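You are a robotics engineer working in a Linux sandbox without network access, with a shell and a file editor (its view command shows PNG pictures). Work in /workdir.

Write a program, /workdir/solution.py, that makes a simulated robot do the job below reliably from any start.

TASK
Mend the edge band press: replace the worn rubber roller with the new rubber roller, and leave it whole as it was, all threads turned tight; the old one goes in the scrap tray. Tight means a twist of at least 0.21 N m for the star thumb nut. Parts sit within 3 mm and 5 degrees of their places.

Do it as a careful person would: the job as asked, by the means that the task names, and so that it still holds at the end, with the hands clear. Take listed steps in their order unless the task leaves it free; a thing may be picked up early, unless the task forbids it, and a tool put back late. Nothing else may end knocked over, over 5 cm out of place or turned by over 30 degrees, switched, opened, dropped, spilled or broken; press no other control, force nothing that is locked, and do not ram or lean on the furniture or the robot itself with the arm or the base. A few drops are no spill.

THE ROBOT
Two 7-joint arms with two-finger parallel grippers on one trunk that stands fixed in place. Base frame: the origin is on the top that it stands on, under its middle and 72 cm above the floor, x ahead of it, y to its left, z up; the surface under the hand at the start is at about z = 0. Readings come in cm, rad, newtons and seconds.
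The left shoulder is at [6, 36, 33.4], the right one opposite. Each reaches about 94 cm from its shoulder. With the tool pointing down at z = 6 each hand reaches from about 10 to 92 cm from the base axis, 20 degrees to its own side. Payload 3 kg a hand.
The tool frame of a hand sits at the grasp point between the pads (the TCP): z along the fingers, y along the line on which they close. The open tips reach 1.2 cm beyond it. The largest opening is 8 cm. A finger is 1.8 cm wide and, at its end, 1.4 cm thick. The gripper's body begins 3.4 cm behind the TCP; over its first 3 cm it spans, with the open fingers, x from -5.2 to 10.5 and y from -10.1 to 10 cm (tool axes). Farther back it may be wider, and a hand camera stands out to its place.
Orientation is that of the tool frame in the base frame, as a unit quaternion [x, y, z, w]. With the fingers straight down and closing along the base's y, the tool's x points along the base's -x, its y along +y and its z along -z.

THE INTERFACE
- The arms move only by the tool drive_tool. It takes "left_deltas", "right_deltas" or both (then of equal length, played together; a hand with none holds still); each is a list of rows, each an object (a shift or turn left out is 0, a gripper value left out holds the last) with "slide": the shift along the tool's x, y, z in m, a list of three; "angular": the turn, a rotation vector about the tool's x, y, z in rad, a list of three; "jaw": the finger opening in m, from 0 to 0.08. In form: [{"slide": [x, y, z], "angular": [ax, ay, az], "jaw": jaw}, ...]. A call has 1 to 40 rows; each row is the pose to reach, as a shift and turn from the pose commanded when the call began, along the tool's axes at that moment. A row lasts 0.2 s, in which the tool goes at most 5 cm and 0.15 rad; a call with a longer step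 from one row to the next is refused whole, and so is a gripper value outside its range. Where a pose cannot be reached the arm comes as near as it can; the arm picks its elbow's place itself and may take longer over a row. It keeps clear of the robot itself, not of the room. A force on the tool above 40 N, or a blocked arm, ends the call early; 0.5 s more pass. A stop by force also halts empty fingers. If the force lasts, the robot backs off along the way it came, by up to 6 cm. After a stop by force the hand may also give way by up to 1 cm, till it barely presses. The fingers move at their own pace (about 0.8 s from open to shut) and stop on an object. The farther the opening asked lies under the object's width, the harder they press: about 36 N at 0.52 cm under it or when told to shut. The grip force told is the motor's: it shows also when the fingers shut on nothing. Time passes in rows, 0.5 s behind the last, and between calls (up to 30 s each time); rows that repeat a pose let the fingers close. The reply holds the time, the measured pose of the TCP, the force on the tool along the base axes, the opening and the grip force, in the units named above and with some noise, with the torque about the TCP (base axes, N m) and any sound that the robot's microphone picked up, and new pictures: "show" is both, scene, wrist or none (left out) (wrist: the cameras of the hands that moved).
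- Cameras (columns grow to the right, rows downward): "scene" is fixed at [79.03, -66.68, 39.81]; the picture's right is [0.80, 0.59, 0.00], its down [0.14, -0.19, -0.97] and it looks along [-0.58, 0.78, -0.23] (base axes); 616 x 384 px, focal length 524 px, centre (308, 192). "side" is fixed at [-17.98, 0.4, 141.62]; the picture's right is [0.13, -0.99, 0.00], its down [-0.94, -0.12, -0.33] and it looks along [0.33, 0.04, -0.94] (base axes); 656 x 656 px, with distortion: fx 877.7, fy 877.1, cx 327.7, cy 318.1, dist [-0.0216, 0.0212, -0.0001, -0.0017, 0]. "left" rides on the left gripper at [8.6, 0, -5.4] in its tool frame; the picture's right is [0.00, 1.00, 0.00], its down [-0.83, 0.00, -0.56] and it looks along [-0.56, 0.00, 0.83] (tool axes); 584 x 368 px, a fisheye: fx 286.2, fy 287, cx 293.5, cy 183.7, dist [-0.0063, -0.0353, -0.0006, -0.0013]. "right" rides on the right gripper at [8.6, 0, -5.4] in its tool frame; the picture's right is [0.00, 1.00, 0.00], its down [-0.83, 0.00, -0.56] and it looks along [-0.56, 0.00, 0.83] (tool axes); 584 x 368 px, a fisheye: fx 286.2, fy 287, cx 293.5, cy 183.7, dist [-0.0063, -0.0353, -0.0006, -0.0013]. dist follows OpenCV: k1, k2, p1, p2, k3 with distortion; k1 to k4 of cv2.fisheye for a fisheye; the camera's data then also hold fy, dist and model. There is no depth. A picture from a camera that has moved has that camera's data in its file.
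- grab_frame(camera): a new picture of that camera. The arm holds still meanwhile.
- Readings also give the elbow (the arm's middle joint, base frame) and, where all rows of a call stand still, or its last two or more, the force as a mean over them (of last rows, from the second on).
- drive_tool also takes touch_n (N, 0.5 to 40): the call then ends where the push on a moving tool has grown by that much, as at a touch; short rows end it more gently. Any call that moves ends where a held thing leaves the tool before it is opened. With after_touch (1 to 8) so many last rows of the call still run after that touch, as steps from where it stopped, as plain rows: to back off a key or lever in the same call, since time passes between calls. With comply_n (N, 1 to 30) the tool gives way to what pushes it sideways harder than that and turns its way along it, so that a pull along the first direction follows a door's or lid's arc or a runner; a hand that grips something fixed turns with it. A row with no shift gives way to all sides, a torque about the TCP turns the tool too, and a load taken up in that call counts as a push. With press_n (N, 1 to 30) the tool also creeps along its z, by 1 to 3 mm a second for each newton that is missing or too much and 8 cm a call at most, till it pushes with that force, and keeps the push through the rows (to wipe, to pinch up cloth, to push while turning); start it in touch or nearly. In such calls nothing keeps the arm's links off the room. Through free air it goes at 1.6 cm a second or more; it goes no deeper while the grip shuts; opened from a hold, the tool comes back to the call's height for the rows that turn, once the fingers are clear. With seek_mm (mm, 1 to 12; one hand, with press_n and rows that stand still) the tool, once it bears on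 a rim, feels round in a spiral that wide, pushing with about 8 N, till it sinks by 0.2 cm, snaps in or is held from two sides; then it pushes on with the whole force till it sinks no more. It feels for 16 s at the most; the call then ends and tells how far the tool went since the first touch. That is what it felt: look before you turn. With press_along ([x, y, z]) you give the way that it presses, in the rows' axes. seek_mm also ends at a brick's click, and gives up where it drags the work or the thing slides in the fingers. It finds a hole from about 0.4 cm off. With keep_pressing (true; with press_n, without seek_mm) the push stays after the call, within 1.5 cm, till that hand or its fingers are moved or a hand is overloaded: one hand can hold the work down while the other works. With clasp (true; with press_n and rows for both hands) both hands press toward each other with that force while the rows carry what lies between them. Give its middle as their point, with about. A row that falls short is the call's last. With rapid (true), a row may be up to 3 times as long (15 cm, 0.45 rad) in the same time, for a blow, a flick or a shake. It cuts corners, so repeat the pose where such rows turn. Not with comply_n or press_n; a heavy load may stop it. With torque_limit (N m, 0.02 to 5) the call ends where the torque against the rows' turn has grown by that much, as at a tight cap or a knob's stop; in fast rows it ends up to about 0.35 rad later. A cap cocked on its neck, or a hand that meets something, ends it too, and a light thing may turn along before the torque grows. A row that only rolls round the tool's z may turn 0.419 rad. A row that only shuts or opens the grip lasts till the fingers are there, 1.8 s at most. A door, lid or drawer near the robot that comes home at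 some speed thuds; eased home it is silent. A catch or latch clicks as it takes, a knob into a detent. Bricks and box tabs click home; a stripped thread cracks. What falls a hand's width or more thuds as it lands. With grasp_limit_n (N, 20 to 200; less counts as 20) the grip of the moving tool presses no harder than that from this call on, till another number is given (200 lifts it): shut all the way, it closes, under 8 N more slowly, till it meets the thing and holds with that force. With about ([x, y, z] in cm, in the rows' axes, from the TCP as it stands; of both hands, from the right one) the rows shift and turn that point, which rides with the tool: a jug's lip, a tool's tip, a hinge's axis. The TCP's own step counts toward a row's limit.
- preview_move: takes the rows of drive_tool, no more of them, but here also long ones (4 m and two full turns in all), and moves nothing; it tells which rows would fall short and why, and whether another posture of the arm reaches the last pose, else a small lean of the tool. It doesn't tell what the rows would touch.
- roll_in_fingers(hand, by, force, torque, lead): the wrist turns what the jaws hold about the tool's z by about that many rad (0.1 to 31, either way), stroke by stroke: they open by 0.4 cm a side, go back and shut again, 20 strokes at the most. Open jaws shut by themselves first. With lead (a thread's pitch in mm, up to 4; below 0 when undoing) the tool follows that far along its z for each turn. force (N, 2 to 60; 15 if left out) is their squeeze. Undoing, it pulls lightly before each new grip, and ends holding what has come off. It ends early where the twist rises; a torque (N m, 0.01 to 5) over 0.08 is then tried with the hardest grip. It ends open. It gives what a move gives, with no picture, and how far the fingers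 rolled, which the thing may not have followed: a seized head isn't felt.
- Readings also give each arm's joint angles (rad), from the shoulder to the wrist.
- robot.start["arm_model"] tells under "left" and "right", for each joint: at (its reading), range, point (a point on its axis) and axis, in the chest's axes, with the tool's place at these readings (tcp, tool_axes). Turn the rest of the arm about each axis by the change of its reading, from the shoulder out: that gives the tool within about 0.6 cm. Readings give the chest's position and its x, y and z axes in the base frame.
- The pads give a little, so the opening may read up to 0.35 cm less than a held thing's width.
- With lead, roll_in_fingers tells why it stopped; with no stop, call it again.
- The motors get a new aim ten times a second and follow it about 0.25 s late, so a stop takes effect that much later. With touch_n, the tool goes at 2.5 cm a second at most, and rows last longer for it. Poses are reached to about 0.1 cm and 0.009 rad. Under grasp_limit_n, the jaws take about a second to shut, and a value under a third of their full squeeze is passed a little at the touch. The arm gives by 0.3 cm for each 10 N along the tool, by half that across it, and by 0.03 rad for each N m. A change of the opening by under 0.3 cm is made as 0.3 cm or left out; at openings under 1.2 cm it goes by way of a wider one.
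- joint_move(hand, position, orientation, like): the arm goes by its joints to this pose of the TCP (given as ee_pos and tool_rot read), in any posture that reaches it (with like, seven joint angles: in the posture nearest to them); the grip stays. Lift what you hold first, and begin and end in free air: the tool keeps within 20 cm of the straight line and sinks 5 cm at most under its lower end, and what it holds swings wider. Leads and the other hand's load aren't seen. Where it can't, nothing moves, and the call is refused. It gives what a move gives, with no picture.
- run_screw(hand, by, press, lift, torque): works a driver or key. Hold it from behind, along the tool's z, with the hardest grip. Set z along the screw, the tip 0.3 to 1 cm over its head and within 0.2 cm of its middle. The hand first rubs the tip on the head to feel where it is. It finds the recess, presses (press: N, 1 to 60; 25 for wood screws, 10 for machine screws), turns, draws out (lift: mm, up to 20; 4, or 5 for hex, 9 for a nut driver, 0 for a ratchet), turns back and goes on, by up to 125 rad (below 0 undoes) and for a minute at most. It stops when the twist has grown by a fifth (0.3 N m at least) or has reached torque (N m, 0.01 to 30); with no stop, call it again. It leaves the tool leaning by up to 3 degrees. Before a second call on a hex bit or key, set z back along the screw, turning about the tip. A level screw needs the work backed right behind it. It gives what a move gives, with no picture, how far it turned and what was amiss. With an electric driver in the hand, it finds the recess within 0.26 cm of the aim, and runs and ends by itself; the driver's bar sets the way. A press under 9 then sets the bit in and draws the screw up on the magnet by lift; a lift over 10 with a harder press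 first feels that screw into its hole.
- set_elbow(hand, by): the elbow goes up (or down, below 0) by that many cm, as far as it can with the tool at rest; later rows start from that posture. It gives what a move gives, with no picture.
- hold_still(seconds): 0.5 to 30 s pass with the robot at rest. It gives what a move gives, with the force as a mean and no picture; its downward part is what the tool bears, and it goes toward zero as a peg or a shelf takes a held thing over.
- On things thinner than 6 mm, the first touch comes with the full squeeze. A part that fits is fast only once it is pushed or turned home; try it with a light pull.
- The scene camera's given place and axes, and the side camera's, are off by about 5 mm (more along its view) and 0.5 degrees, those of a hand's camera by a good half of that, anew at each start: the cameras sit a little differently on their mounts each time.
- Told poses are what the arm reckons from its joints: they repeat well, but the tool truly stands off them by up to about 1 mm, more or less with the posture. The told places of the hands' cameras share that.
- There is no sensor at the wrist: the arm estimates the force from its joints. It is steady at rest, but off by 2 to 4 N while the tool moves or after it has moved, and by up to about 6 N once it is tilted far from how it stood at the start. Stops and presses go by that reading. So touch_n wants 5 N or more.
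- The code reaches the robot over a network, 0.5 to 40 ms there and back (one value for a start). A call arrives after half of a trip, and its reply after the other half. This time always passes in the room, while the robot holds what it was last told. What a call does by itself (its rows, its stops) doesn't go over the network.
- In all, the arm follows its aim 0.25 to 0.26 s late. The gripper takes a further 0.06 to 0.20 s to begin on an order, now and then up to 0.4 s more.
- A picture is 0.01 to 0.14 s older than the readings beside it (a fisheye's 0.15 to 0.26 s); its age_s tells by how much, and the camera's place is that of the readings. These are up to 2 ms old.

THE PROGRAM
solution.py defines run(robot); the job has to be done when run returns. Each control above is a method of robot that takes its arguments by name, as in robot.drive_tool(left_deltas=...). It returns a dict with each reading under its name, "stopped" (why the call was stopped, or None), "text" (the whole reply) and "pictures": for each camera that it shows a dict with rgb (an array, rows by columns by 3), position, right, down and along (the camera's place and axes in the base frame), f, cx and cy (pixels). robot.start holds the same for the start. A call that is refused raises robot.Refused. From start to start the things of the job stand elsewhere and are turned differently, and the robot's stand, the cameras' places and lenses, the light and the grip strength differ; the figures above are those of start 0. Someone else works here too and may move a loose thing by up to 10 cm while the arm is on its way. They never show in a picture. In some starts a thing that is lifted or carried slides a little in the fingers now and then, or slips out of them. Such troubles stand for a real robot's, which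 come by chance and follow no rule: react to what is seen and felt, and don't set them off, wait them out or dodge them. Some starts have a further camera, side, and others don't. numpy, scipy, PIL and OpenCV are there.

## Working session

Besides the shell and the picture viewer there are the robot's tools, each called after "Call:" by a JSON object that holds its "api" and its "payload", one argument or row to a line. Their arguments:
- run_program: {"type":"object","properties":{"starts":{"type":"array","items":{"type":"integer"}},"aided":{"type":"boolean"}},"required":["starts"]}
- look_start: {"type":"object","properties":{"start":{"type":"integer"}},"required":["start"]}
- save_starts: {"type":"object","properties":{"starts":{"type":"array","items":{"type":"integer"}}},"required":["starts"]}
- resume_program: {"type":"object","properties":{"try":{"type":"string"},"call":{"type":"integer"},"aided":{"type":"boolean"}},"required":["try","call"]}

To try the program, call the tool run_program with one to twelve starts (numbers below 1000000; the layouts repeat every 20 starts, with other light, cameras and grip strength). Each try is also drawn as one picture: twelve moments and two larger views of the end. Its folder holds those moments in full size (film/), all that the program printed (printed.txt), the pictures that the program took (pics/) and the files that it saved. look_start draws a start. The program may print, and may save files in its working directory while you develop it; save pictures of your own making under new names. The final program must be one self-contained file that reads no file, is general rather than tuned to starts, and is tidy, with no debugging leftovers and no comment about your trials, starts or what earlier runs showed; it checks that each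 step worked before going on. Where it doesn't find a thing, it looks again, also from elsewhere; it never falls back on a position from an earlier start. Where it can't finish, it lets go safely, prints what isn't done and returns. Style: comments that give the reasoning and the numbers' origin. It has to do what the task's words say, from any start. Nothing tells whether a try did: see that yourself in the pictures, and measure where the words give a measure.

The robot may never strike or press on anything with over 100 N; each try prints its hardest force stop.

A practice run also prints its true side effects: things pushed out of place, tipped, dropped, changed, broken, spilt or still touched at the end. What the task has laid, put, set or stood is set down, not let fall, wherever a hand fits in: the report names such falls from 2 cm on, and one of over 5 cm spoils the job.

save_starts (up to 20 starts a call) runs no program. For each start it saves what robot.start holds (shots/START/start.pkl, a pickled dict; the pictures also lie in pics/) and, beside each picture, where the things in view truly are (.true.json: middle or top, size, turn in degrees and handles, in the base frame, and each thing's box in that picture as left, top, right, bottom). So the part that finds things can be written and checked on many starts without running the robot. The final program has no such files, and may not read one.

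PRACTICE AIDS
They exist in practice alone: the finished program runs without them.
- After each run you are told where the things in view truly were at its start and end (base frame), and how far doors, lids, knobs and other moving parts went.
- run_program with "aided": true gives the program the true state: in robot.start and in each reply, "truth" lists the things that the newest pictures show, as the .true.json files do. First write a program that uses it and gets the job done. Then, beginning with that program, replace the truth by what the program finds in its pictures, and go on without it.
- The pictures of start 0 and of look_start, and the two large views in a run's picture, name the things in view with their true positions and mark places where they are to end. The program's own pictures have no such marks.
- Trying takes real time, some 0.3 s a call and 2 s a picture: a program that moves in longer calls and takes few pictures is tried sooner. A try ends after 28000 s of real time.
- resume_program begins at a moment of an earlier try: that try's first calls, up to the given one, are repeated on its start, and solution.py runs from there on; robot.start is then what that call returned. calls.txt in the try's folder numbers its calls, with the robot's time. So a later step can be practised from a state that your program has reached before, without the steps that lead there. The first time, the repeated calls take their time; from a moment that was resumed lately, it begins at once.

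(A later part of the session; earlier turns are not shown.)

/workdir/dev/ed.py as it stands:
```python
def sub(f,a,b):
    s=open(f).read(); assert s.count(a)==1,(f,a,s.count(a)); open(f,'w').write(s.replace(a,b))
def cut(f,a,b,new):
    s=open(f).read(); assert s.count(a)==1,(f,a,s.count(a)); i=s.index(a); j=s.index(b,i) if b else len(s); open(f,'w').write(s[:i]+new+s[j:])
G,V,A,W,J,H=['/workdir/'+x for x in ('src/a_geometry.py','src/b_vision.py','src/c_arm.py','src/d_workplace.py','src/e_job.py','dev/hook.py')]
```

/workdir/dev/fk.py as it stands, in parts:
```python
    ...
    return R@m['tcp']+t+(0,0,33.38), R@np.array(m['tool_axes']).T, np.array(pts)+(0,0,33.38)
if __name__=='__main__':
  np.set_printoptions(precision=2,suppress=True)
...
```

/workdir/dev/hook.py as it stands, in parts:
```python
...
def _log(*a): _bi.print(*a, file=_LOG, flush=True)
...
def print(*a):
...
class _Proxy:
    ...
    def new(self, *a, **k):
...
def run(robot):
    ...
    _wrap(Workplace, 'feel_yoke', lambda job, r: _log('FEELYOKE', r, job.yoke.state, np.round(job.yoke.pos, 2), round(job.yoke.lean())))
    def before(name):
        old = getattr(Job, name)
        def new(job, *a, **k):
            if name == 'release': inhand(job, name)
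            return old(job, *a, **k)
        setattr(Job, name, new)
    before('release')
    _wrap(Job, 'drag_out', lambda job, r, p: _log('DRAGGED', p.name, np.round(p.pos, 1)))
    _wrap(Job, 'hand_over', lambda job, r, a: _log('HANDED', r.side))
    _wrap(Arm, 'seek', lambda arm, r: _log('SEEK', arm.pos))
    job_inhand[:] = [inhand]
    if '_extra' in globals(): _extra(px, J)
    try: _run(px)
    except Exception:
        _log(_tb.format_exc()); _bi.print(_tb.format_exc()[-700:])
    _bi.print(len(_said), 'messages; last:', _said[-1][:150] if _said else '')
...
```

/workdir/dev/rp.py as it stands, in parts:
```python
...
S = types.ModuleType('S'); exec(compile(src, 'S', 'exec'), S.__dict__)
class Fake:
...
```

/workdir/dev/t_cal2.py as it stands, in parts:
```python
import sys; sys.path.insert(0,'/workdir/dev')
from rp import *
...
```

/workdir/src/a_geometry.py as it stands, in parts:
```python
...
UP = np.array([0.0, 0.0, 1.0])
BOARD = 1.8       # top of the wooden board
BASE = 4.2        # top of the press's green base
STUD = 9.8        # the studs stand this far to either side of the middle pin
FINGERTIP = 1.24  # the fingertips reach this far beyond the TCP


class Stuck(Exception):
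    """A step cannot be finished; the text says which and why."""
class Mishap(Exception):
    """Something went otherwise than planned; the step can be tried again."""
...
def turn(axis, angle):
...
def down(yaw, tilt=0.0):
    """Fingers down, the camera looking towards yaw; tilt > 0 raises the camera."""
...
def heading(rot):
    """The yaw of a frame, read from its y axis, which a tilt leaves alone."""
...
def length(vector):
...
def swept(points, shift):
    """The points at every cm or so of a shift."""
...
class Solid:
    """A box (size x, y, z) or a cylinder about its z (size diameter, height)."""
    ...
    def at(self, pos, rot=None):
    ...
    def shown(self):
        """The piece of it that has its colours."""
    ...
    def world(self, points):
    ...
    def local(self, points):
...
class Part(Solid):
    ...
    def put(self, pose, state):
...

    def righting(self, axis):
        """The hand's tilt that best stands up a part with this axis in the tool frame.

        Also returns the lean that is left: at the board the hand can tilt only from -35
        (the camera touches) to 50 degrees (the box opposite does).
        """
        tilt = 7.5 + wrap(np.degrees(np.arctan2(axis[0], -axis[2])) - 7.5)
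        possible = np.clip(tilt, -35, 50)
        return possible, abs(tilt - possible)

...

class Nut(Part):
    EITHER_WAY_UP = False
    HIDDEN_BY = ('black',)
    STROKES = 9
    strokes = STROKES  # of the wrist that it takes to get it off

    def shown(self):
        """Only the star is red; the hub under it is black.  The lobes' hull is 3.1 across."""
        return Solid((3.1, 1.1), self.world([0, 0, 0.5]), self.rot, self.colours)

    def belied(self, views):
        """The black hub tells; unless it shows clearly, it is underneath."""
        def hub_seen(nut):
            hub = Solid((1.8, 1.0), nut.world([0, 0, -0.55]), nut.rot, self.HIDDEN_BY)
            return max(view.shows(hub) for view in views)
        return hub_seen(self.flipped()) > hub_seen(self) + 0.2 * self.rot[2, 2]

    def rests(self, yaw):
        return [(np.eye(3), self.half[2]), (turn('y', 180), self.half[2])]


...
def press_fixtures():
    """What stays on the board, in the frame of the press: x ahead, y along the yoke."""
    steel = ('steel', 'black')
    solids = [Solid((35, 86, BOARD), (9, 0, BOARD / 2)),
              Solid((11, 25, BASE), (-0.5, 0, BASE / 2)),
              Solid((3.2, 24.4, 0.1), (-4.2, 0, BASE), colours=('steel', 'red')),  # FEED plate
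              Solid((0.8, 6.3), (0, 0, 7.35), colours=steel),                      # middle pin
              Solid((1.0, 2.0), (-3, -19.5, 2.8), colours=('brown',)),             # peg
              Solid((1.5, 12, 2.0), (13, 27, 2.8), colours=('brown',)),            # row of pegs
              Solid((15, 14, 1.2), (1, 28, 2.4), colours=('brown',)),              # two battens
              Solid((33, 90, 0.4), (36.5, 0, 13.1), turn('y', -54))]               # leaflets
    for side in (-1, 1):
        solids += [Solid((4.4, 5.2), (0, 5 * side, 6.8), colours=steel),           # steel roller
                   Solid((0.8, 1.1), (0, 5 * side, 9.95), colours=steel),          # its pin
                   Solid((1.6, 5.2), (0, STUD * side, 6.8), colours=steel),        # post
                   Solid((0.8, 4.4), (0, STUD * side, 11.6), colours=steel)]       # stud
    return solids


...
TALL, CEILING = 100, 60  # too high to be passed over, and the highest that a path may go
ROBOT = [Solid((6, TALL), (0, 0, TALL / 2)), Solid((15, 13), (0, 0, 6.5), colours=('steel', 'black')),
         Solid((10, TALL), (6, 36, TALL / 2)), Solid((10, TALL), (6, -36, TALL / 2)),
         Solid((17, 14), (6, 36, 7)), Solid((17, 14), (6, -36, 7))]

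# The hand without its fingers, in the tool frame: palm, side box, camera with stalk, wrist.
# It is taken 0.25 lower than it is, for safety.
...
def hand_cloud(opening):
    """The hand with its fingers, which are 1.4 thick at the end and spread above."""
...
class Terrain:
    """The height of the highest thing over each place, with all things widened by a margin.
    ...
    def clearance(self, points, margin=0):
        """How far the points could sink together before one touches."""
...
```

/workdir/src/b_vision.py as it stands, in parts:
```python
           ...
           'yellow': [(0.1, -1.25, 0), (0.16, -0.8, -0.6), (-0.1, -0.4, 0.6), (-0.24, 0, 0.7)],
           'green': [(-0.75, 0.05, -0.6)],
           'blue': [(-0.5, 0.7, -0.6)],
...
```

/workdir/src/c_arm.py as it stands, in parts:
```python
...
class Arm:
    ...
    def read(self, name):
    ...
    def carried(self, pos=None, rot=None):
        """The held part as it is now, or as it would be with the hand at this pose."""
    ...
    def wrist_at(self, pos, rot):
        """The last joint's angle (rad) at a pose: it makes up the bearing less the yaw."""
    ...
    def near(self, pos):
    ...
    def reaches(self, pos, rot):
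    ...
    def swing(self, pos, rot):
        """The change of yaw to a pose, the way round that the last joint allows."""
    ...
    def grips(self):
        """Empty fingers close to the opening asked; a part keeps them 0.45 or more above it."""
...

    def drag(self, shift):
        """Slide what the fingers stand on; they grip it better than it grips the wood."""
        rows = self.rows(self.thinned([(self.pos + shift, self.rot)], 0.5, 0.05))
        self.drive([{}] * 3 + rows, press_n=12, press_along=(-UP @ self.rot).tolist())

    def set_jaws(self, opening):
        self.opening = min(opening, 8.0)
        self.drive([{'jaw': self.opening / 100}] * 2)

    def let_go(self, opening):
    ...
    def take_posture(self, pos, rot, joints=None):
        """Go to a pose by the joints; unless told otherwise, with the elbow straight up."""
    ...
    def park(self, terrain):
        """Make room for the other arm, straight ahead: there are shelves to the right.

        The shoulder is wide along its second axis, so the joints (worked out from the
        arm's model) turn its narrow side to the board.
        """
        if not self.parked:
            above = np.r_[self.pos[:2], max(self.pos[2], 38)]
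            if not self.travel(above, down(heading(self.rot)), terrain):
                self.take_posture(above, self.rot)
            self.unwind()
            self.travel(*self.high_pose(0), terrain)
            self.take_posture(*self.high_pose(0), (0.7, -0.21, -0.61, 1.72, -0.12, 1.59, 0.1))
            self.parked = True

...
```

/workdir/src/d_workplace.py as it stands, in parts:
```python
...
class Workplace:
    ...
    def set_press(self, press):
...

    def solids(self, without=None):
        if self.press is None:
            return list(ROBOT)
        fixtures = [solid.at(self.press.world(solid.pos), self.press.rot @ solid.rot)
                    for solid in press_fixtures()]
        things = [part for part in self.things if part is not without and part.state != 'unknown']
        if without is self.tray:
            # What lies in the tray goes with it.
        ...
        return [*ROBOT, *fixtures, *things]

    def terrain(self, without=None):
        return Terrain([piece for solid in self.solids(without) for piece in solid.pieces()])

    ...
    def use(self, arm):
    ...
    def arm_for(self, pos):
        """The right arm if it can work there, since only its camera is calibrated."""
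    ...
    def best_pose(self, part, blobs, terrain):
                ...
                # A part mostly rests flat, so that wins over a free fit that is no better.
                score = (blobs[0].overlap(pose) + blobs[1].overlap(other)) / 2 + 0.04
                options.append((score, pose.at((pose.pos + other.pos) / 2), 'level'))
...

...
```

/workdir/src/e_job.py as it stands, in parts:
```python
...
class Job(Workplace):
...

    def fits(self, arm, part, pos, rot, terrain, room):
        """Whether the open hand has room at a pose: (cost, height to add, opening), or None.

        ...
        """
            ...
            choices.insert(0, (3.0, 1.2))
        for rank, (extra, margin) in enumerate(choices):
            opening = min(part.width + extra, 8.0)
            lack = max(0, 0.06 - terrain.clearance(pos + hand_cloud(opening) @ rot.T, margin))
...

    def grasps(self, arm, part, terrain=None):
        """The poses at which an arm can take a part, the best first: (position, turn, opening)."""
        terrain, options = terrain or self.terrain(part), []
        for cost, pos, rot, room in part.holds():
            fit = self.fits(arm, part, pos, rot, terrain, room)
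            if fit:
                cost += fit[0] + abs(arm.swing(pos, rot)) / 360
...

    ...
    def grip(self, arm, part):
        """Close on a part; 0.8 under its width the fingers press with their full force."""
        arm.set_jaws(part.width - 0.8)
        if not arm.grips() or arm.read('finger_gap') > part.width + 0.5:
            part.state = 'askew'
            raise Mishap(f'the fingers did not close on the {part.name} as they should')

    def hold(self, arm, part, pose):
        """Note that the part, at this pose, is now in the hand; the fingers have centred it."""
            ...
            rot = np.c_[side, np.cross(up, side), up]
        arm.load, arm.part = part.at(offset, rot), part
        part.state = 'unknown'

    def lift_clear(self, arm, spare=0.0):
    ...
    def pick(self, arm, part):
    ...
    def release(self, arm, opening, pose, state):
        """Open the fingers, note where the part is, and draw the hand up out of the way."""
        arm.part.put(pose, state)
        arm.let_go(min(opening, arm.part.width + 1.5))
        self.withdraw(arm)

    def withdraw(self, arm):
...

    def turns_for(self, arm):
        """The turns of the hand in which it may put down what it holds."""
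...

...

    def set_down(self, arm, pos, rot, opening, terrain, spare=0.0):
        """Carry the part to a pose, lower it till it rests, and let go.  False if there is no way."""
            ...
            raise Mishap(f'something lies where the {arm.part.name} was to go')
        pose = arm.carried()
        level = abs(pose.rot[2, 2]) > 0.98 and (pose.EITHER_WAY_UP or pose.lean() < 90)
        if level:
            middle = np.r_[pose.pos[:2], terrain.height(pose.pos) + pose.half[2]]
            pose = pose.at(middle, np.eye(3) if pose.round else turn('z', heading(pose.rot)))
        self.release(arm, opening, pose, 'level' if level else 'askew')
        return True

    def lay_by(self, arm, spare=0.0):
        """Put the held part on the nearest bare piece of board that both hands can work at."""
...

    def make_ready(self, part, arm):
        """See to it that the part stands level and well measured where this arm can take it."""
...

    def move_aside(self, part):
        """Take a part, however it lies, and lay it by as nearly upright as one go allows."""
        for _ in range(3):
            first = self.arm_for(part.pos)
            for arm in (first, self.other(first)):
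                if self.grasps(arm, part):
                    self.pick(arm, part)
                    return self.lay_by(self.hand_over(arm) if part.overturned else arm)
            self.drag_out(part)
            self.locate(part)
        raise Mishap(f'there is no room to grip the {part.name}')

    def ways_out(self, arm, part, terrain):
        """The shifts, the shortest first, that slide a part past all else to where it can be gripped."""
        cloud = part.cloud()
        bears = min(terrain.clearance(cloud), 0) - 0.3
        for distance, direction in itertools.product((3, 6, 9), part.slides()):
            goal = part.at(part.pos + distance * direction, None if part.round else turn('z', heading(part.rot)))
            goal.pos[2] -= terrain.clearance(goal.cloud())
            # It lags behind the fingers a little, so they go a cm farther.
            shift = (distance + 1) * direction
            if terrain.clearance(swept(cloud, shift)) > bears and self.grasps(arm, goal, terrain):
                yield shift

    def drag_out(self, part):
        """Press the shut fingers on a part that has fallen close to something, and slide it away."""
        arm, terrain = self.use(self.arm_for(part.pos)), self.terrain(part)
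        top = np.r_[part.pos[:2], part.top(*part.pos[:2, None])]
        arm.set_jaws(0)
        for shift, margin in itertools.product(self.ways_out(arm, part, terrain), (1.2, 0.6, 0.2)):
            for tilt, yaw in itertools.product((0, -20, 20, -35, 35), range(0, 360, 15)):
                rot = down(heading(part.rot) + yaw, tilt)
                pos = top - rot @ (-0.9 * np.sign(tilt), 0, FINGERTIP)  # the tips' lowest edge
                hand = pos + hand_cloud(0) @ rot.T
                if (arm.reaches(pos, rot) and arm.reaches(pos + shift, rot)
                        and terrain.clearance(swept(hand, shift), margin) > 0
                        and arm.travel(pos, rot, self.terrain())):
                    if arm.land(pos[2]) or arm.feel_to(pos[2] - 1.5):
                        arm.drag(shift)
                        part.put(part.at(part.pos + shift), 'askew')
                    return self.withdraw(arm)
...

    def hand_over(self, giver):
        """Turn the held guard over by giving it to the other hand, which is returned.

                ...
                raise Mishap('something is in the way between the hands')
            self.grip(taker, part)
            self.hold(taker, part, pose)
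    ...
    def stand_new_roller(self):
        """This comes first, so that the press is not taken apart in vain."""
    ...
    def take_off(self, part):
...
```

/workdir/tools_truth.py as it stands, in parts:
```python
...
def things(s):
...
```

```bash
cd /workdir && cat > /tmp/e3.py <<'E'
import sys; sys.path.insert(0,'/workdir/dev')
from ed import *
sub(G,"BASE = 4.2        # top of the press's green base","BASE = 3.8        # top of the press's green base")
sub(G,'''FINGERTIP = 1.24  # the fingertips reach this far beyond the TCP
''','''FINGERTIP = 1.24  # the fingertips reach this far beyond the TCP
# At the board the hand can tilt from -30 (the camera nearly touches) to 50 (its other side does).
TILTS = (0, -10, 10, -20, 20, -30, 30, 40, 50)
''')
cut(G,"    def righting(self, axis):","class Nut(Part):",'''    def rightings(self, axis):
        """The tilts at which to let go of a round part with this axis in the tool frame.

        Returns (cost, tilt), the best first.  A cylinder as high as it is wide falls back onto
        a face from up to 45 degrees; 30 is safe.  On its side it needs one more go.
        """
        options = []
        for tilt in TILTS:
            lean = np.degrees(np.arccos(np.clip(down(0, tilt)[2] @ axis, -1, 1)))
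            for rest, cost in ((0, 0), (90, 10), (180, 4 if self.EITHER_WAY_UP else 20)):
                if abs(lean - rest) < 31:
                    options.append((cost + abs(lean - rest) / 15 + abs(tilt) / 100, tilt))
        return sorted(options)

    def span(self, rot):
        """What the fingers span with the hand turned so: its width, or else end to end."""
        return 2 * self.half[2] if abs(self.rot[:, 2] @ rot[:, 1]) > 0.7 else self.width

    def holds(self):
        """Poses of the hand that grip the part: (cost, position, turn, room to go higher)."""
        top_grip = self.world([0, 0, self.grip - self.half[2]])
        # The pads must cover 0.38 of its side at the least.
        room = 2 * self.half[2] + FINGERTIP - 0.38 - self.grip
        if not self.round:
            return [(abs(off), top_grip + off * self.rot[:, 1], self.rot @ down(yaw), room)
                    for yaw in (90, -90) for off in (0, -2.5, 2.5)]
        if self.lean() < 12:
            # Beside something high there may be room only for a hand that leans away.
            tilts = (0,) if self.state == 'seated' else (0, -20, 20, -30, 30, 40)
            return [(abs(tilt) / 5, top_grip, down(yaw, tilt), room)
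                    for yaw in range(0, 360, 10) for tilt in tilts]
        # It lies or leans: close across its axis, tilted so that it can be stood up.  If it
        # lies against something, its ends may be all that is free.
        axis = self.rot[:, 2]
        turns = (0, 180, 90, 270) if abs(axis[2]) < 0.25 else (0, 180)
        yaws = np.degrees(np.arctan2(axis[1], axis[0])) + np.array(
            range(0, 360, 20) if self.lean() > 168 else turns)
        rots = [down(yaw, tilt) for yaw in yaws for tilt in TILTS]
        return [(self.rightings(axis @ rot)[0][0] + 2 * abs(axis @ rot[:, 1]), self.shown().pos, rot, 0.95)
                for rot in rots]


''')
sub(G,'''        return [(np.eye(3), self.half[2]), (turn('y', 180), self.half[2])]
''','''        sides = [(turn('z', yaw) @ turn('y', 90), 1.5) for yaw in range(0, 360, 45)]
        return [(np.eye(3), self.half[2]), (turn('y', 180), self.half[2]), *sides]
''')
sub(G,'''              Solid((0.8, 6.3), (0, 0, 7.35), colours=steel),                      # middle pin
''','''              Solid((0.8, 6.7), (0, 0, 7.15), colours=steel),                      # middle pin
''')
sub(G,"Solid((4.4, 5.2), (0, 5 * side, 6.8), colours=steel), ","Solid((4.4, 5.6), (0, 5 * side, 6.6), colours=steel), ")
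sub(G,"Solid((1.6, 5.2), (0, STUD * side, 6.8), colours=steel), ","Solid((1.6, 5.6), (0, STUD * side, 6.6), colours=steel), ")
cut(G,"ROBOT = [","# The hand without its fingers",'''ROBOT = [Solid((6, TALL), (0, 0, TALL / 2)), Solid((15, 13), (0, 0, 6.5), colours=('steel', 'black')),
         *(Solid((10, TALL), (6, y, TALL / 2)) for y in (-36, 36)),
         *(Solid((17, 14), (6, y, 7), colours=('steel', 'black')) for y in (-36, 36))]

''')
sub(V,"'green': [(-0.75, 0.05, -0.6)],","'green': [(-0.75, 0.05, -0.6), (-0.5, 0, -0.8)],")
cut(A,"    def drag(self, shift):","    def set_jaws","")
sub(A,'''            above = np.r_[self.pos[:2], max(self.pos[2], 38)]
            if not self.travel(above, down(heading(self.rot)), terrain):
                self.take_posture(above, self.rot)
''','''            # Straight up, unless the other arm's shoulder is over it.
            above, rot = np.r_[self.pos[:2], max(self.pos[2], 38)], down(heading(self.rot))
            if not any(self.travel(pos, rot, terrain) for pos in (above, np.array([36.0, 0, 38]))):
                self.take_posture(above, rot)
''')
sub(W,'''    def solids(self, without=None):''','''    def solids(self, *without):''')
sub(W,"if part is not without and part.state != 'unknown']","if part not in without and part.state != 'unknown']")
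sub(W,"        if without is self.tray:","        if self.tray in without:")
sub(W,'''    def terrain(self, without=None):
        return Terrain([piece for solid in self.solids(without) for''','''    def terrain(self, *without):
        return Terrain([piece for solid in self.solids(*without) for''')
sub(W,"/ 2 + 0.04","/ 2 + 0.07")
# ---- job
cut(J,"    def fits(self","        for rank,",'''    def fits(self, arm, width, pos, rot, terrain, room, rough=False):
        """Whether the open hand has room at a pose: (cost, height to add, opening), or None.

        It may go up to room higher.  A wide opening and a wide berth are preferred, and a
        wider opening still for a part whose place is known only roughly.
        """
        if not arm.reaches(pos, rot):
            return None
        choices = [(3.0, 1.2)] * rough + [(1.5, 1.2), (1.4, 0.8), (1.2, 0.4), (0.8, 0.2)]
''')
sub(J,"min(part.width + extra, 8.0)","min(width + extra, 8.0)")
sub(J,'''        for cost, pos, rot, room in part.holds():
            fit = self.fits(arm, part, pos, rot, terrain, room)
''','''        rough = arm is self.left or part.state == 'askew'
        for cost, pos, rot, room in part.holds():
            fit = self.fits(arm, part.span(rot), pos, rot, terrain, room, rough)
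''')
sub(J,'''        arm.set_jaws(part.width - 0.8)
        if not arm.grips() or arm.read('finger_gap') > part.width + 0.5:
''','''        width = part.span(arm.rot)
        arm.set_jaws(max(width - 0.8, 0))
        if not arm.grips() or arm.read('finger_gap') > width + 0.5:
''')
sub(J,'''        arm.load, arm.part = part.at(offset, rot), part
''','''        arm.load, arm.part = part.at(offset, rot), part
        arm.load.width = pose.span(arm.rot)
''')
sub(J,"        arm.let_go(min(opening, arm.part.width + 1.5))\n","        arm.let_go(opening)\n")
cut(J,"    def turns_for(self, arm):","    def set_down",'''    def turns_for(self, arm, choosy):
        """The turns of the hand in which it may put down what it holds, with their costs."""
        load = arm.load
        if not load.round:
            return [(0, self.press.rot @ turn('z', flip) @ load.rot.T) for flip in (0, 180)]
        tilts = load.rightings(load.rot[:, 2])
        # What the hand holds straight goes down straight.
        spread = 0 if tilts[0][1] == 0 else 1.5
        return [(cost, down(yaw, tilt)) for cost, tilt in tilts for yaw in range(0, 360, 10)
                if cost <= tilts[0][0] + spread or not choosy]

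    def placings(self, arm, middle, terrain, choosy=True):
        """Poses of the hand that bring the held part's middle there, the best first.

        Each is (how tight the fit is, position, turn, opening).
        """
        options = []
        for cost, rot in self.turns_for(arm, choosy):
            pos = middle - rot @ arm.load.pos
            if arm.load.round and abs(arm.carried(pos, rot).rot[2, 2]) < 0.99:
                pos[2] -= terrain.clearance(arm.carried(pos, rot).cloud())
            # Where the fingertips reach lower than the part, it slides the last 3 mm itself.
            fit = self.fits(arm, arm.load.width, pos, rot, terrain, 0.4)
            if fit:
                cost += fit[0] + abs(arm.swing(pos, rot)) / 360
                options.append((cost, fit[0], pos + fit[1] * UP, rot, fit[2]))
        return [option[1:] for option in sorted(options, key=lambda option: option[0])]

''')
sub(J,'''        level = abs(pose.rot[2, 2]) > 0.98 and (pose.EITHER_WAY_UP or pose.lean() < 90)
        if level:
            middle = np.r_[pose.pos[:2], terrain.height(pose.pos) + pose.half[2]]
            pose = pose.at(middle, np.eye(3) if pose.round else turn('z', heading(pose.rot)))
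        self.release(arm, opening, pose, 'level' if level else 'askew')
''','''        # What was askew when it was taken may have been misjudged.
        self.release(arm, opening, pose.settled(terrain), 'askew' if pose.state == 'askew' else 'level')
''')
sub(J,'''        pose = arm.carried()
        # What was askew''','''        pose = arm.carried()
        # What was askew''')
sub(G,'''    def span(self, rot):''','''    def settled(self, terrain):
        """The part as it comes to rest when it is let go like this."""
        axis = self.rot[:, 2]
        if not self.round:
            rot = turn('z', heading(self.rot))
        elif abs(axis[2]) > 0.7:
            rot = np.eye(3) if axis[2] > 0 or self.EITHER_WAY_UP else turn('y', 180)
        else:
            rot = turn('z', np.degrees(np.arctan2(axis[1], axis[0]))) @ turn('y', 90)
        height = self.half[2] if abs(rot[2, 2]) > 0.5 else self.half[0]
        return self.at(np.r_[self.pos[:2], terrain.height(self.pos) + height], rot)

    def span(self, rot):''')
cut(J,"    def lay_by(self","    def make_ready",'''    def can_retake(self, pose, terrain):
        """Whether the right hand has room to take a part there in about the best way."""
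        holds = pose.holds()
        least = min(hold[0] for hold in holds)
        return any(self.fits(self.right, pose.width + 0.4, pos, rot, terrain, room)
                   for cost, pos, rot, room in holds if cost < least + 1.5)

    def free_places(self, arm, terrain, choosy):
        """Placings on bare pieces of board, the nearest to the part's own spot first."""
        part = arm.part
        x, y = np.meshgrid(np.arange(7, 24.0), np.arange(-38, 20.0))
        spots = np.c_[x.ravel(), y.ravel(), np.full(x.size, BOARD + part.half[2])]
        costs = np.hypot(*(spots[:, :2] - part.spot).T)
        if part.round:
            costs += 30 * (np.abs(spots[:, 1]) < 16)  # keep off the long parts' way
        for middle in self.press.world(spots[np.argsort(costs)]):
            footprint = part.at(middle, self.press.rot).cloud()
            # The tray may be out of the right hand's reach, so the worn roller must be in the left's.
            within_reach = self.right.near(middle) and (part is not self.worn or self.left.near(middle))
            if (within_reach and terrain.height(footprint).min() > BOARD - 0.1
                    and terrain.height(footprint, 2.6 if choosy else 1.2).max() < BOARD + 0.1):
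                good = ((pos, rot, opening) for fit, pos, rot, opening in self.placings(arm, middle, terrain, choosy)
                        if not choosy or fit < 2.4 and self.can_retake(arm.carried(pos, rot).settled(terrain), terrain))
                yield from itertools.islice(good, 0, 12, 3)

    def lay_by(self, arm, spare=0.0):
        """Put the held part on the board; if it can be, upright and with room round it."""
        terrain = self.terrain()
        for choosy in (True, False):
            for placing in itertools.islice(self.free_places(arm, terrain, choosy), 16):
                if self.set_down(arm, *placing, terrain, spare):
                    return
        raise Mishap(f'there is no free place for the {arm.part.name}')

''')
cut(J,"    def move_aside(self, part):","    def hand_over(self",'''    def move_aside(self, part):
        """Take a part, however it lies, and lay it by as nearly upright as one go allows."""
        for _ in range(4):
            arm = self.arm_that_grips(part)
            if arm:
                self.pick(arm, part)
                return self.lay_by(self.hand_over(arm) if part.overturned else arm)
            self.make_room(part)
            self.locate(part)
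        raise Mishap(f'there is no room to grip the {part.name}')

    def arm_that_grips(self, part, *gone):
        """An arm that has room to take the part, or would have with those things gone."""
        first, terrain = self.arm_for(part.pos), self.terrain(part, *gone)
        return next((arm for arm in (first, self.other(first)) if self.grasps(arm, part, terrain)), None)

    def make_room(self, part):
        """For a part that has fallen close to other things: move it, or one of them, away."""
        if part.half[2] < part.half[0] / 2 and self.drag_out(part):
            return
        loose = [other for other in self.things
                 if other.state in ('level', 'askew') and other not in (part, self.tray)]
        if self.arm_that_grips(part, *loose):
            # One that is in the way by itself comes first, then the nearest.
            loose.sort(key=lambda other: (not self.arm_that_grips(part, other), length(other.pos - part.pos)))
            for other in filter(self.arm_that_grips, loose):
                self.locate(other)
                return self.move_aside(other)
        raise Mishap(f'the {part.name} lies where the hand cannot get at it')

    def ways_out(self, arm, part, terrain):
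        """The shifts, the shortest first, that slide a part past all else to where it can be gripped."""
        cloud = part.cloud()
        bears = min(terrain.clearance(cloud), 0) - 0.3
        for distance, yaw in itertools.product((3, 6, 9), (0, 180, 45, -45, 135, -135, 90, -90)):
            direction = turn('z', heading(part.rot) + yaw)[:, 0]
            goal = part.at(part.pos + distance * direction).settled(terrain)
            shift = (distance + 0.6) * direction  # a little more, to be sure of the room
            if terrain.clearance(swept(cloud, shift)) > bears and self.grasps(arm, goal, terrain):
                yield shift

    def drag_out(self, part):
        """Slide a flat part away under the shut fingers.  False if there is no way to.

        They grip it better than it grips the wood.  Told to go 3 mm lower than its top, the
        arm gives, and presses with about 10 N.
        """
        arm, terrain = self.use(self.arm_for(part.pos)), self.terrain(part)
        for shift, margin in itertools.product(self.ways_out(arm, part, terrain), (1.2, 0.6, 0.2)):
            # Halfway to its leading edge, the fingers are the farther from what it lies against.
            place = part.pos[:2] + shift[:2] / length(shift) * part.half[0] / 2 * part.rot[2, 2] ** 2
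            top = np.r_[place, part.top(*place[:, None])]
            for tilt, yaw in itertools.product(TILTS[:-1], range(0, 360, 15)):
                rot = down(heading(part.rot) + yaw, tilt)
                pos = top - rot @ (-0.9 * np.sign(tilt), 0, FINGERTIP)  # the tips' lowest edge
                if (arm.reaches(pos, rot) and arm.reaches(pos + shift, rot)
                        and terrain.clearance(swept(pos + hand_cloud(0) @ rot.T, shift), margin) > 0.1):
                    arm.set_jaws(0)
                    if arm.travel(pos, rot, self.terrain()):
                        if arm.land(pos[2]):
                            pos = arm.pos - 0.3 * UP
                            arm.follow([(pos, rot), (pos + shift, rot)], 0.5)
                            part.put(part.at(part.pos + shift), 'askew')
                        self.withdraw(arm)
                        return True
        return False

''')
sub(J,"self.grip(taker, part)","self.grip(taker, pose)")
sub(H,"lambda job, r, p: _log('DRAGGED', p.name, np.round(p.pos, 1))","lambda job, r, p: _log('DRAGGED', p.name, np.round(p.pos, 1), r)")
E
python /tmp/e3.py && cat > dev/mc.py <<'E'
"""Planner-only simulation: perfect arms and sight; drops parts at random places."""
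import sys,time; sys.path.insert(0,'/workdir/dev')
from rp import *
np.set_printoptions(precision=1,suppress=True)
A=S.Arm
A.pos=property(lambda s:s._p.copy()); A.rot=property(lambda s:s._r); A.wrist=property(lambda s:s.wrist_at(s._p,s._r))
def travel(s,pos,rot,terrain,spare=0): s._p,s._r=np.array(pos,float),rot; return True
def follow(s,poses,step): s._p,s._r=np.array(poses[-1][0],float),poses[-1][1]
def feel(s,pos,rot=None,*a,**k): s._p=np.array(pos,float); s._r=s._r if rot is None else rot; return False
def land(s,z): s._p[2]=z; return True
def jaws(s,o): s.opening=o
A.travel,A.follow,A.feel,A.land,A.set_jaws=travel,follow,feel,land,jaws
A.park=lambda s,t:None; A.unpark=lambda s:None
J=S.Job
J.grip=lambda s,a,p:None
def locate(s,p):
    if p.state!='seated': p.state='level' if p.lean()<12 else 'askew'
J.locate=locate; J.take_stock=lambda s,also=():None
def unscrew(s,n):
    a=s.right; a._p,a._r=n.world([0,0,n.grip-n.half[2]]),S.down(0); s.hold(a,n,n)
J.unscrew=unscrew
log=[]
for nm in ('lay_by','drag_out','make_room'):
    def w(old,nm=nm):
        def f(s,*a,**k): r=old(s,*a,**k); log.append(nm[0]+('' if r is not False else '!')); return r
        return f
    setattr(J,nm,w(getattr(J,nm)))
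LAY={0:((22.9,8),(15.7,-11.3),None),1:((22.9,18),(19.9,-1),None),2:((27.9,13),(19.8,-5.6),None),4:((27.9,8),(32.5,-12.5),None),6:((22.9,18),(15.1,1.4),(27.2,-7.4,51)),
     13:((27.9,23),(37.1,18.8),None),14:((27.9,13),(28.2,-3.7),None),15:((27.9,13),(36.3,-3.7),None),17:((27.9,3),(34.1,-18.3),(29.9,-21.3,6))}
def make(l):
    job=S.Job(Fake()); c,n,t=LAY[l]
    for a in (job.right,job.left): a._p,a._r=np.array([40.,0,40]),S.down(0)
    for p in job.stack: p.state='seated'
    job.set_press(S.Solid((0,0),(*c,0)))
    job.new.put(job.new.at((*n,3.8)),'level')
    t=t or (c[0]+1,c[1]-32,-90)
    if l==17: t=(28.9,-29,-90)
    job.tray.put(job.tray.at((*t[:2],3.55),S.turn('z',t[2]+90)),'level')
    return job
if __name__=='__main__':
    rng=np.random.default_rng(int(sys.argv[1])); N=int(sys.argv[2]); bad=0
    for l in LAY:
        job=make(l); t0=time.process_time(); job.stand_new_roller(); snaps=[]
        for p in job.stack[:-1]:
            job.tried.clear(); job.take_off(p); snaps.append([(q.pos,q.rot,q.state) for q in job.things])
        print('layout',l,'%.0fs'%(time.process_time()-t0),*[job.press.local(p.pos)[:2] for p in job.things[:-1] if p.state!='seated'],flush=True)
        out=[]
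        for k in range(N):
            snap=snaps[rng.choice([2,4,5,6,6,6])]
            for q,s in zip(job.things,snap): q.pos,q.rot,q.state=s
            cand=[q for q in job.things[:-1] if q.state!='seated']; p=cand[rng.integers(len(cand))]
            T=job.terrain(p)
            while True:
                xy=(rng.uniform(3,22),rng.uniform(-5,5)) if not p.round else (rng.uniform(-8,22),rng.uniform(-26,14))
                lean=0 if not p.round or p is job.collar else rng.choice([0,90,90] if p.EITHER_WAY_UP else [0,90,180])
                q=p.at(job.press.world((*xy,0)),S.turn('z',rng.uniform(0,360) if p.round else rng.normal(0,8))@S.turn('y',lean)).settled(T)
                if T.clearance(q.cloud())>-0.05 and q.pos[2]<7 and (T.height(q.pos)<2 or T.height(q.pos)>3.7): break
            p.put(q,'askew'); log.clear(); job.tried.clear(); t0=time.process_time()
            job.right.load=job.left.load=None
            try: job.make_ready(p,job.right); r=''
            except S.Mishap as m: r=str(m); bad+=1
            dt=time.process_time()-t0
            if r or len(log)>3 or dt>25: print('   ',p.name,job.press.local(q.pos),lean,round(S.heading(q.rot)),''.join(log),r,'%.0fs'%dt,flush=True)
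    print('bad',bad,'of',N*len(LAY))
E
timeout 560 python dev/mc.py 0 10
```

```text
layout 0 3s [ 15. -22.] [ 10. -25.] [20.  0.] [ 16. -16.] [ 20. -19.] [13.  0.] [ 15. -28.] [ 10. -18.]
    spacer sleeve [ 2.7 -3.1  4.8] 90 116  the spacer sleeve lies where the hand cannot get at it 0s
layout 1 2s [ 10. -18.] [ 15. -21.] [20.  0.] [  8. -23.] [ 17. -16.] [13.  0.] [ 11. -27.] [ -3. -19.]
    spacer sleeve [-7.8  4.9  2.8] 90 -148  the spacer sleeve lies where the hand cannot get at it 0s
layout 2 2s [ 10. -18.] [ 15. -21.] [20.  0.] [  8. -23.] [ 17. -16.] [13.  0.] [ 12. -26.] [ -8.1 -18.6]
    new roller [3.9 8.9 6. ] 90 170  the new roller lies where the hand cannot get at it 0s
    spacer sleeve [-3.1  0.9  4.8] 90 -104  the spacer sleeve lies where the hand cannot get at it 0s
    star nut [7.2 5.6 3.4] 90 33  the star nut lies where the hand cannot get at it 0s
```

```bash
cd /workdir && cat > /tmp/e4.py <<'E'
import sys; sys.path.insert(0,'/workdir/dev')
from ed import *
cut(J,"        if part.half[2] < part.half[0] / 2 and","    def ways_out",'''        loose = [other for other in self.things
                 if other.state in ('level', 'askew') and other not in (part, self.tray)]
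        if not self.arm_that_grips(part, *loose) and self.drag_out(part):
            return
        # One that is in the way by itself comes first, then the nearest.
        loose.sort(key=lambda other: (not self.arm_that_grips(part, other), length(other.pos - part.pos)))
        other = next(filter(self.arm_that_grips, loose), None)
        if other is None:
            raise Mishap(f'the {part.name} lies where the hand cannot get at it')
        self.locate(other)
        self.move_aside(other)

''')
sub(J,'''        """Slide a flat part away under''','''        """Slide or roll a part away under''')
sub(J,'''                            pos = arm.pos - 0.3 * UP
                            arm.follow([(pos, rot), (pos + shift, rot)], 0.5)
''','''                            pos = arm.pos - 0.3 * UP
                            arm.follow([(pos, rot)], 0.5)
                            arm.feel(pos + shift, rot, 0.5, 2 * arm.TOUCH)
''')
sub(J,"part.half[0] / 2 * part.rot[2, 2] ** 2","0.7 * (not part.round) * part.rot[2, 2] ** 2")
sub(J,"# Halfway to its leading edge, the fingers are the farther from what it lies against.","# Near a long part's leading edge the fingers are farther from what it lies against.")
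sub('/workdir/dev/mc.py',"            try: job.make_ready(p,job.right); r=''\n","            signal.alarm(40)\n            try: job.make_ready(p,job.right); r=''\n            except TimeoutError: r='SLOW '+' '.join(f.name for f in traceback.extract_tb(sys.exc_info()[2])[1:7]); bad+=1\n")
sub('/workdir/dev/mc.py',"            dt=time","            signal.alarm(0); dt=time")
sub('/workdir/dev/mc.py',"log=[]\n","log=[]\nimport signal,traceback\ndef _al(*a): raise TimeoutError\nsignal.signal(signal.SIGALRM,_al)\n")
E
python /tmp/e4.py; timeout 560 python dev/mc.py 0 10
```

```text
layout 0 3s [ 15. -22.] [ 10. -25.] [20.  0.] [ 16. -16.] [ 20. -19.] [13.  0.] [ 15. -28.] [ 10. -18.]
    spacer sleeve [ 2.7 -3.1  4.8] 90 116 d!lmd!lmd!lmd!lm there is no room to grip the spacer sleeve 9s
layout 1 2s [ 10. -18.] [ 15. -21.] [20.  0.] [  8. -23.] [ 17. -16.] [13.  0.] [ 11. -27.] [ -3. -19.]
    spacer sleeve [-7.8  4.9  2.8] 90 -148 d!lmd!lmd!lmd!lm there is no room to grip the spacer sleeve 9s
layout 2 2s [ 10. -18.] [ 15. -21.] [20.  0.] [  8. -23.] [ 17. -16.] [13.  0.] [ 12. -26.] [ -8.1 -18.6]
    spacer sleeve [-3.1  0.9  4.8] 90 -104 dmll  2s
    star nut [4.7 9.1 4.8] 180 0  SLOW make_ready move_aside f lay_by free_places <genexpr> 40s
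layout 4 2s [ 10. -17.] [ 11. -23.] [20.  0.] [ 15. -18.] [ 17. -23.] [13.  0.] [ 20. -17.] [  4.6 -20.5]
    spacer sleeve [6.3 8.6 2.8] 90 -107 dmll  2s
    finger guard [18.7  4.   2. ] 0 -2 lmlmlmlm there is no room to grip the finger guard 4s
    star nut [3.8 4.1 4.8] 180 0 dmll  3s
    star nut [  7.4 -25.    3.4] 90 -42 lmll  2s
layout 6 2s [ 11. -17.] [ 16. -20.] [20.  0.] [ 15. -26.] [ 20. -16.] [13.  0.] [ 20. -24.] [ -7.8 -16.6]
    star nut [-7.5 -2.8  3.4] 90 -9 dmll  2s
    star nut [-3.3  2.5  5.4] 90 -56 dmll  2s
layout 13 2s [ 10. -18.] [ 15. -21.] [20.  0.] [  8. -23.] [ 17. -16.] [ 21. -25.] [ 12. -26.] [ 9.2 -4.2]
    spacer sleeve [ 3.1 -3.   4.8] 90 -23 d!lmd!lmd!lmd!lm there is no room to grip the spacer sleeve 12s
layout 14 3s [ 15. -22.] [ 10. -25.] [20.  0.] [ 16. -16.] [ 20. -19.] [13.  0.] [ 15. -28.] [ 10. -18.]
layout 15 2s [ 14. -20.] [ 10. -25.] [20.  0.] [ 18. -16.] [ 16. -25.] [13.  0.] [ 20. -21.] [  8.4 -16.7]
layout 17 2s [ 11. -17.] [ 13. -23.] [20.  0.] [ 17. -18.] [ 10. -28.] [13.  0.] [ 19. -23.] [  6.2 -21.3]
    finger guard [18.2 -3.8  2. ] 0 -3 lmlmlmlm there is no room to grip the finger guard 4s
bad 6 of 90
```

```bash
cd /workdir && cat > /tmp/e4.py <<'E'
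import sys; sys.path.insert(0,'/workdir/dev')
from ed import *
cut(J,"        loose = [other for other in self.things","    def ways_out",'''        movable = [other for other in self.things if other.state in ('level', 'askew')
                   and other not in (part, self.tray) and self.arm_that_grips(other)]
        movable.sort(key=lambda other: length(other.pos - part.pos))
        in_the_way = [other for other in movable if self.arm_that_grips(part, other)]
        if not in_the_way and self.drag_out(part):
            return
        if not movable:
            raise Mishap(f'the {part.name} lies where the hand cannot get at it')
        other = (in_the_way or movable)[0]
        self.locate(other)
        self.move_aside(other)

''')
sub(J,"TILTS[:-1], range(0, 360, 15)","TILTS, range(0, 360, 15)")
E
python /tmp/e4.py; cat > /tmp/a.py <<'E'
import sys; sys.path.insert(0,'/workdir/dev')
from mc import *
job=make(2); job.stand_new_roller()
for p in job.stack[:-1]: job.take_off(p)
n=job.nuts[0]; T=job.terrain(n)
for part,lean in ((job.nuts[0],180),(job.nuts[0],90),(job.spacers[0],90),(job.new,90)):
  E=S.Terrain([S.Solid((80,160,1.8),(35,0,0.9))])
  print(part.name,lean)
  for gt in S.TILTS:
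    q=part.at((45,-10,0),S.turn('y',lean)).settled(E); part.put(q,'askew')
    for yaw in (0,180)[:1+(lean==90)]:
      rot=S.down(yaw,gt); f=job.fits(job.right,part.width,q.shown().pos,rot,E,0.95,True)
      if not f: print('  grip',gt,yaw,'no'); continue
      job.right._p,job.right._r=q.shown().pos+f[1]*S.UP,rot; job.hold(job.right,part,q)
      R=job.right.load.rightings(job.right.load.rot[:,2]); res=[]
      for c,t in R[:4]:
        r=S.down(0,t); pos=np.array([45,-10,1.8+part.half[2]])-r@job.right.load.pos; pos[2]-=E.clearance(job.right.carried(pos,r).cloud())
        g=job.fits(job.right,part.width,pos,r,E,5); res.append('%d:%.1f lack %.2f'%(t,c,g[1]))
      if R[0][0]<(13 if lean==180 else 7): print('  grip',gt,yaw,'lack %.2f'%f[1],res)
E
python /tmp/a.py
```

```text
star nut 180
  grip -10 0 lack 0.89 ['50:12.5 lack 0.00', '-10:20.1 lack 0.00', '0:20.7 lack 0.00', '-20:20.9 lack 0.00']
  grip -20 0 no
  grip 20 0 no
  grip -30 0 no
  grip 30 0 no
  grip 40 0 no
  grip 50 0 no
star nut 90
  grip -10 180 lack 0.00 ['50:2.5 lack 0.00', '-10:10.1 lack 0.00', '0:10.7 lack 0.00', '-20:10.9 lack 0.00']
  grip -20 180 lack 0.00 ['50:1.8 lack 0.00', '40:2.4 lack 0.00', '-20:10.2 lack 0.00', '-10:10.8 lack 0.00']
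  grip -30 180 lack 0.00 ['50:1.2 lack 0.00', '40:1.7 lack 0.00', '30:2.3 lack 0.00', '-30:10.3 lack 0.00']
  grip 30 0 lack 0.00 ['-30:2.3 lack 0.00', '30:10.3 lack 0.00', '20:10.9 lack 0.00', '40:11.1 lack 0.00']
  grip 40 0 lack 0.00 ['-30:1.6 lack 0.00', '-20:2.2 lack 0.00', '40:10.4 lack 0.00', '30:11.0 lack 0.00']
  grip 50 0 lack 0.00 ['-30:1.0 lack 0.00', '-20:1.5 lack 0.00', '-10:2.1 lack 0.00', '50:10.5 lack 0.00']
spacer sleeve 90
  grip -10 0 lack 0.44 ['50:6.5 lack 0.05', '-10:10.1 lack 0.00', '0:10.7 lack 0.00', '-20:10.9 lack 0.00']
  grip -10 180 lack 0.44 ['50:2.5 lack 0.05', '-10:10.1 lack 0.00', '0:10.7 lack 0.00', '-20:10.9 lack 0.00']
  grip -20 0 lack 0.53 ['50:5.8 lack 0.18', '40:6.4 lack 0.04', '-20:10.2 lack 0.00', '-10:10.8 lack 0.00']
  grip -20 180 lack 0.53 ['50:1.8 lack 0.18', '40:2.4 lack 0.04', '-20:10.2 lack 0.00', '-10:10.8 lack 0.00']
  grip -30 0 lack 0.58 ['50:5.2 lack 0.39', '40:5.7 lack 0.20', '30:6.3 lack 0.01', '-30:10.3 lack 0.00']
  grip -30 180 lack 0.58 ['50:1.2 lack 0.39', '40:1.7 lack 0.20', '30:2.3 lack 0.01', '-30:10.3 lack 0.00']
  grip 30 0 lack 0.58 ['-30:2.3 lack 0.01', '30:10.3 lack 0.00', '20:10.9 lack 0.00', '40:11.1 lack 0.00']
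  grip 30 180 lack 0.58 ['-30:6.3 lack 0.01', '30:10.3 lack 0.00', '20:10.9 lack 0.00', '40:11.1 lack 0.00']
  grip 40 0 lack 0.59 ['-30:1.6 lack 0.19', '-20:2.2 lack 0.00', '40:10.4 lack 0.00', '30:11.0 lack 0.00']
  grip 40 180 lack 0.59 ['-30:5.6 lack 0.19', '-20:6.2 lack 0.00', '40:10.4 lack 0.00', '30:11.0 lack 0.00']
  grip 50 0 lack 0.55 ['-30:1.0 lack 0.43', '-20:1.5 lack 0.16', '-10:2.1 lack 0.00', '50:10.5 lack 0.00']
  grip 50 180 lack 0.55 ['-30:5.0 lack 0.43', '-20:5.5 lack 0.16', '-10:6.1 lack 0.00', '50:10.5 lack 0.00']
new roller 90
  grip -10 0 lack 0.00 ['50:6.5 lack 0.00', '-10:10.1 lack 0.00', '0:10.7 lack 0.00', '-20:10.9 lack 0.00']
  grip -10 180 lack 0.00 ['50:2.5 lack 0.00', '-10:10.1 lack 0.00', '0:10.7 lack 0.00', '-20:10.9 lack 0.00']
  grip -20 0 lack 0.00 ['50:5.8 lack 0.00', '40:6.4 lack 0.00', '-20:10.2 lack 0.00', '-10:10.8 lack 0.00']
  grip -20 180 lack 0.00 ['50:1.8 lack 0.00', '40:2.4 lack 0.00', '-20:10.2 lack 0.00', '-10:10.8 lack 0.00']
  grip -30 0 lack 0.00 ['50:5.2 lack 0.00', '40:5.7 lack 0.00', '30:6.3 lack 0.00', '-30:10.3 lack 0.00']
  grip -30 180 lack 0.00 ['50:1.2 lack 0.00', '40:1.7 lack 0.00', '30:2.3 lack 0.00', '-30:10.3 lack 0.00']
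  grip 30 0 lack 0.00 ['-30:2.3 lack 0.00', '30:10.3 lack 0.00', '20:10.9 lack 0.00', '40:11.1 lack 0.00']
  grip 30 180 lack 0.00 ['-30:6.3 lack 0.00', '30:10.3 lack 0.00', '20:10.9 lack 0.00', '40:11.1 lack 0.00']
  grip 40 0 lack 0.00 ['-30:1.6 lack 0.00', '-20:2.2 lack 0.00', '40:10.4 lack 0.00', '30:11.0 lack 0.00']
  grip 40 180 lack 0.00 ['-30:5.6 lack 0.00', '-20:6.2 lack 0.00', '40:10.4 lack 0.00', '30:11.0 lack 0.00']
  grip 50 0 lack 0.00 ['-30:1.0 lack 0.00', '-20:1.5 lack 0.00', '-10:2.1 lack 0.00', '50:10.5 lack 0.00']
  grip 50 180 lack 0.00 ['-30:5.0 lack 0.00', '-20:5.5 lack 0.00', '-10:6.1 lack 0.00', '50:10.5 lack 0.00']
```

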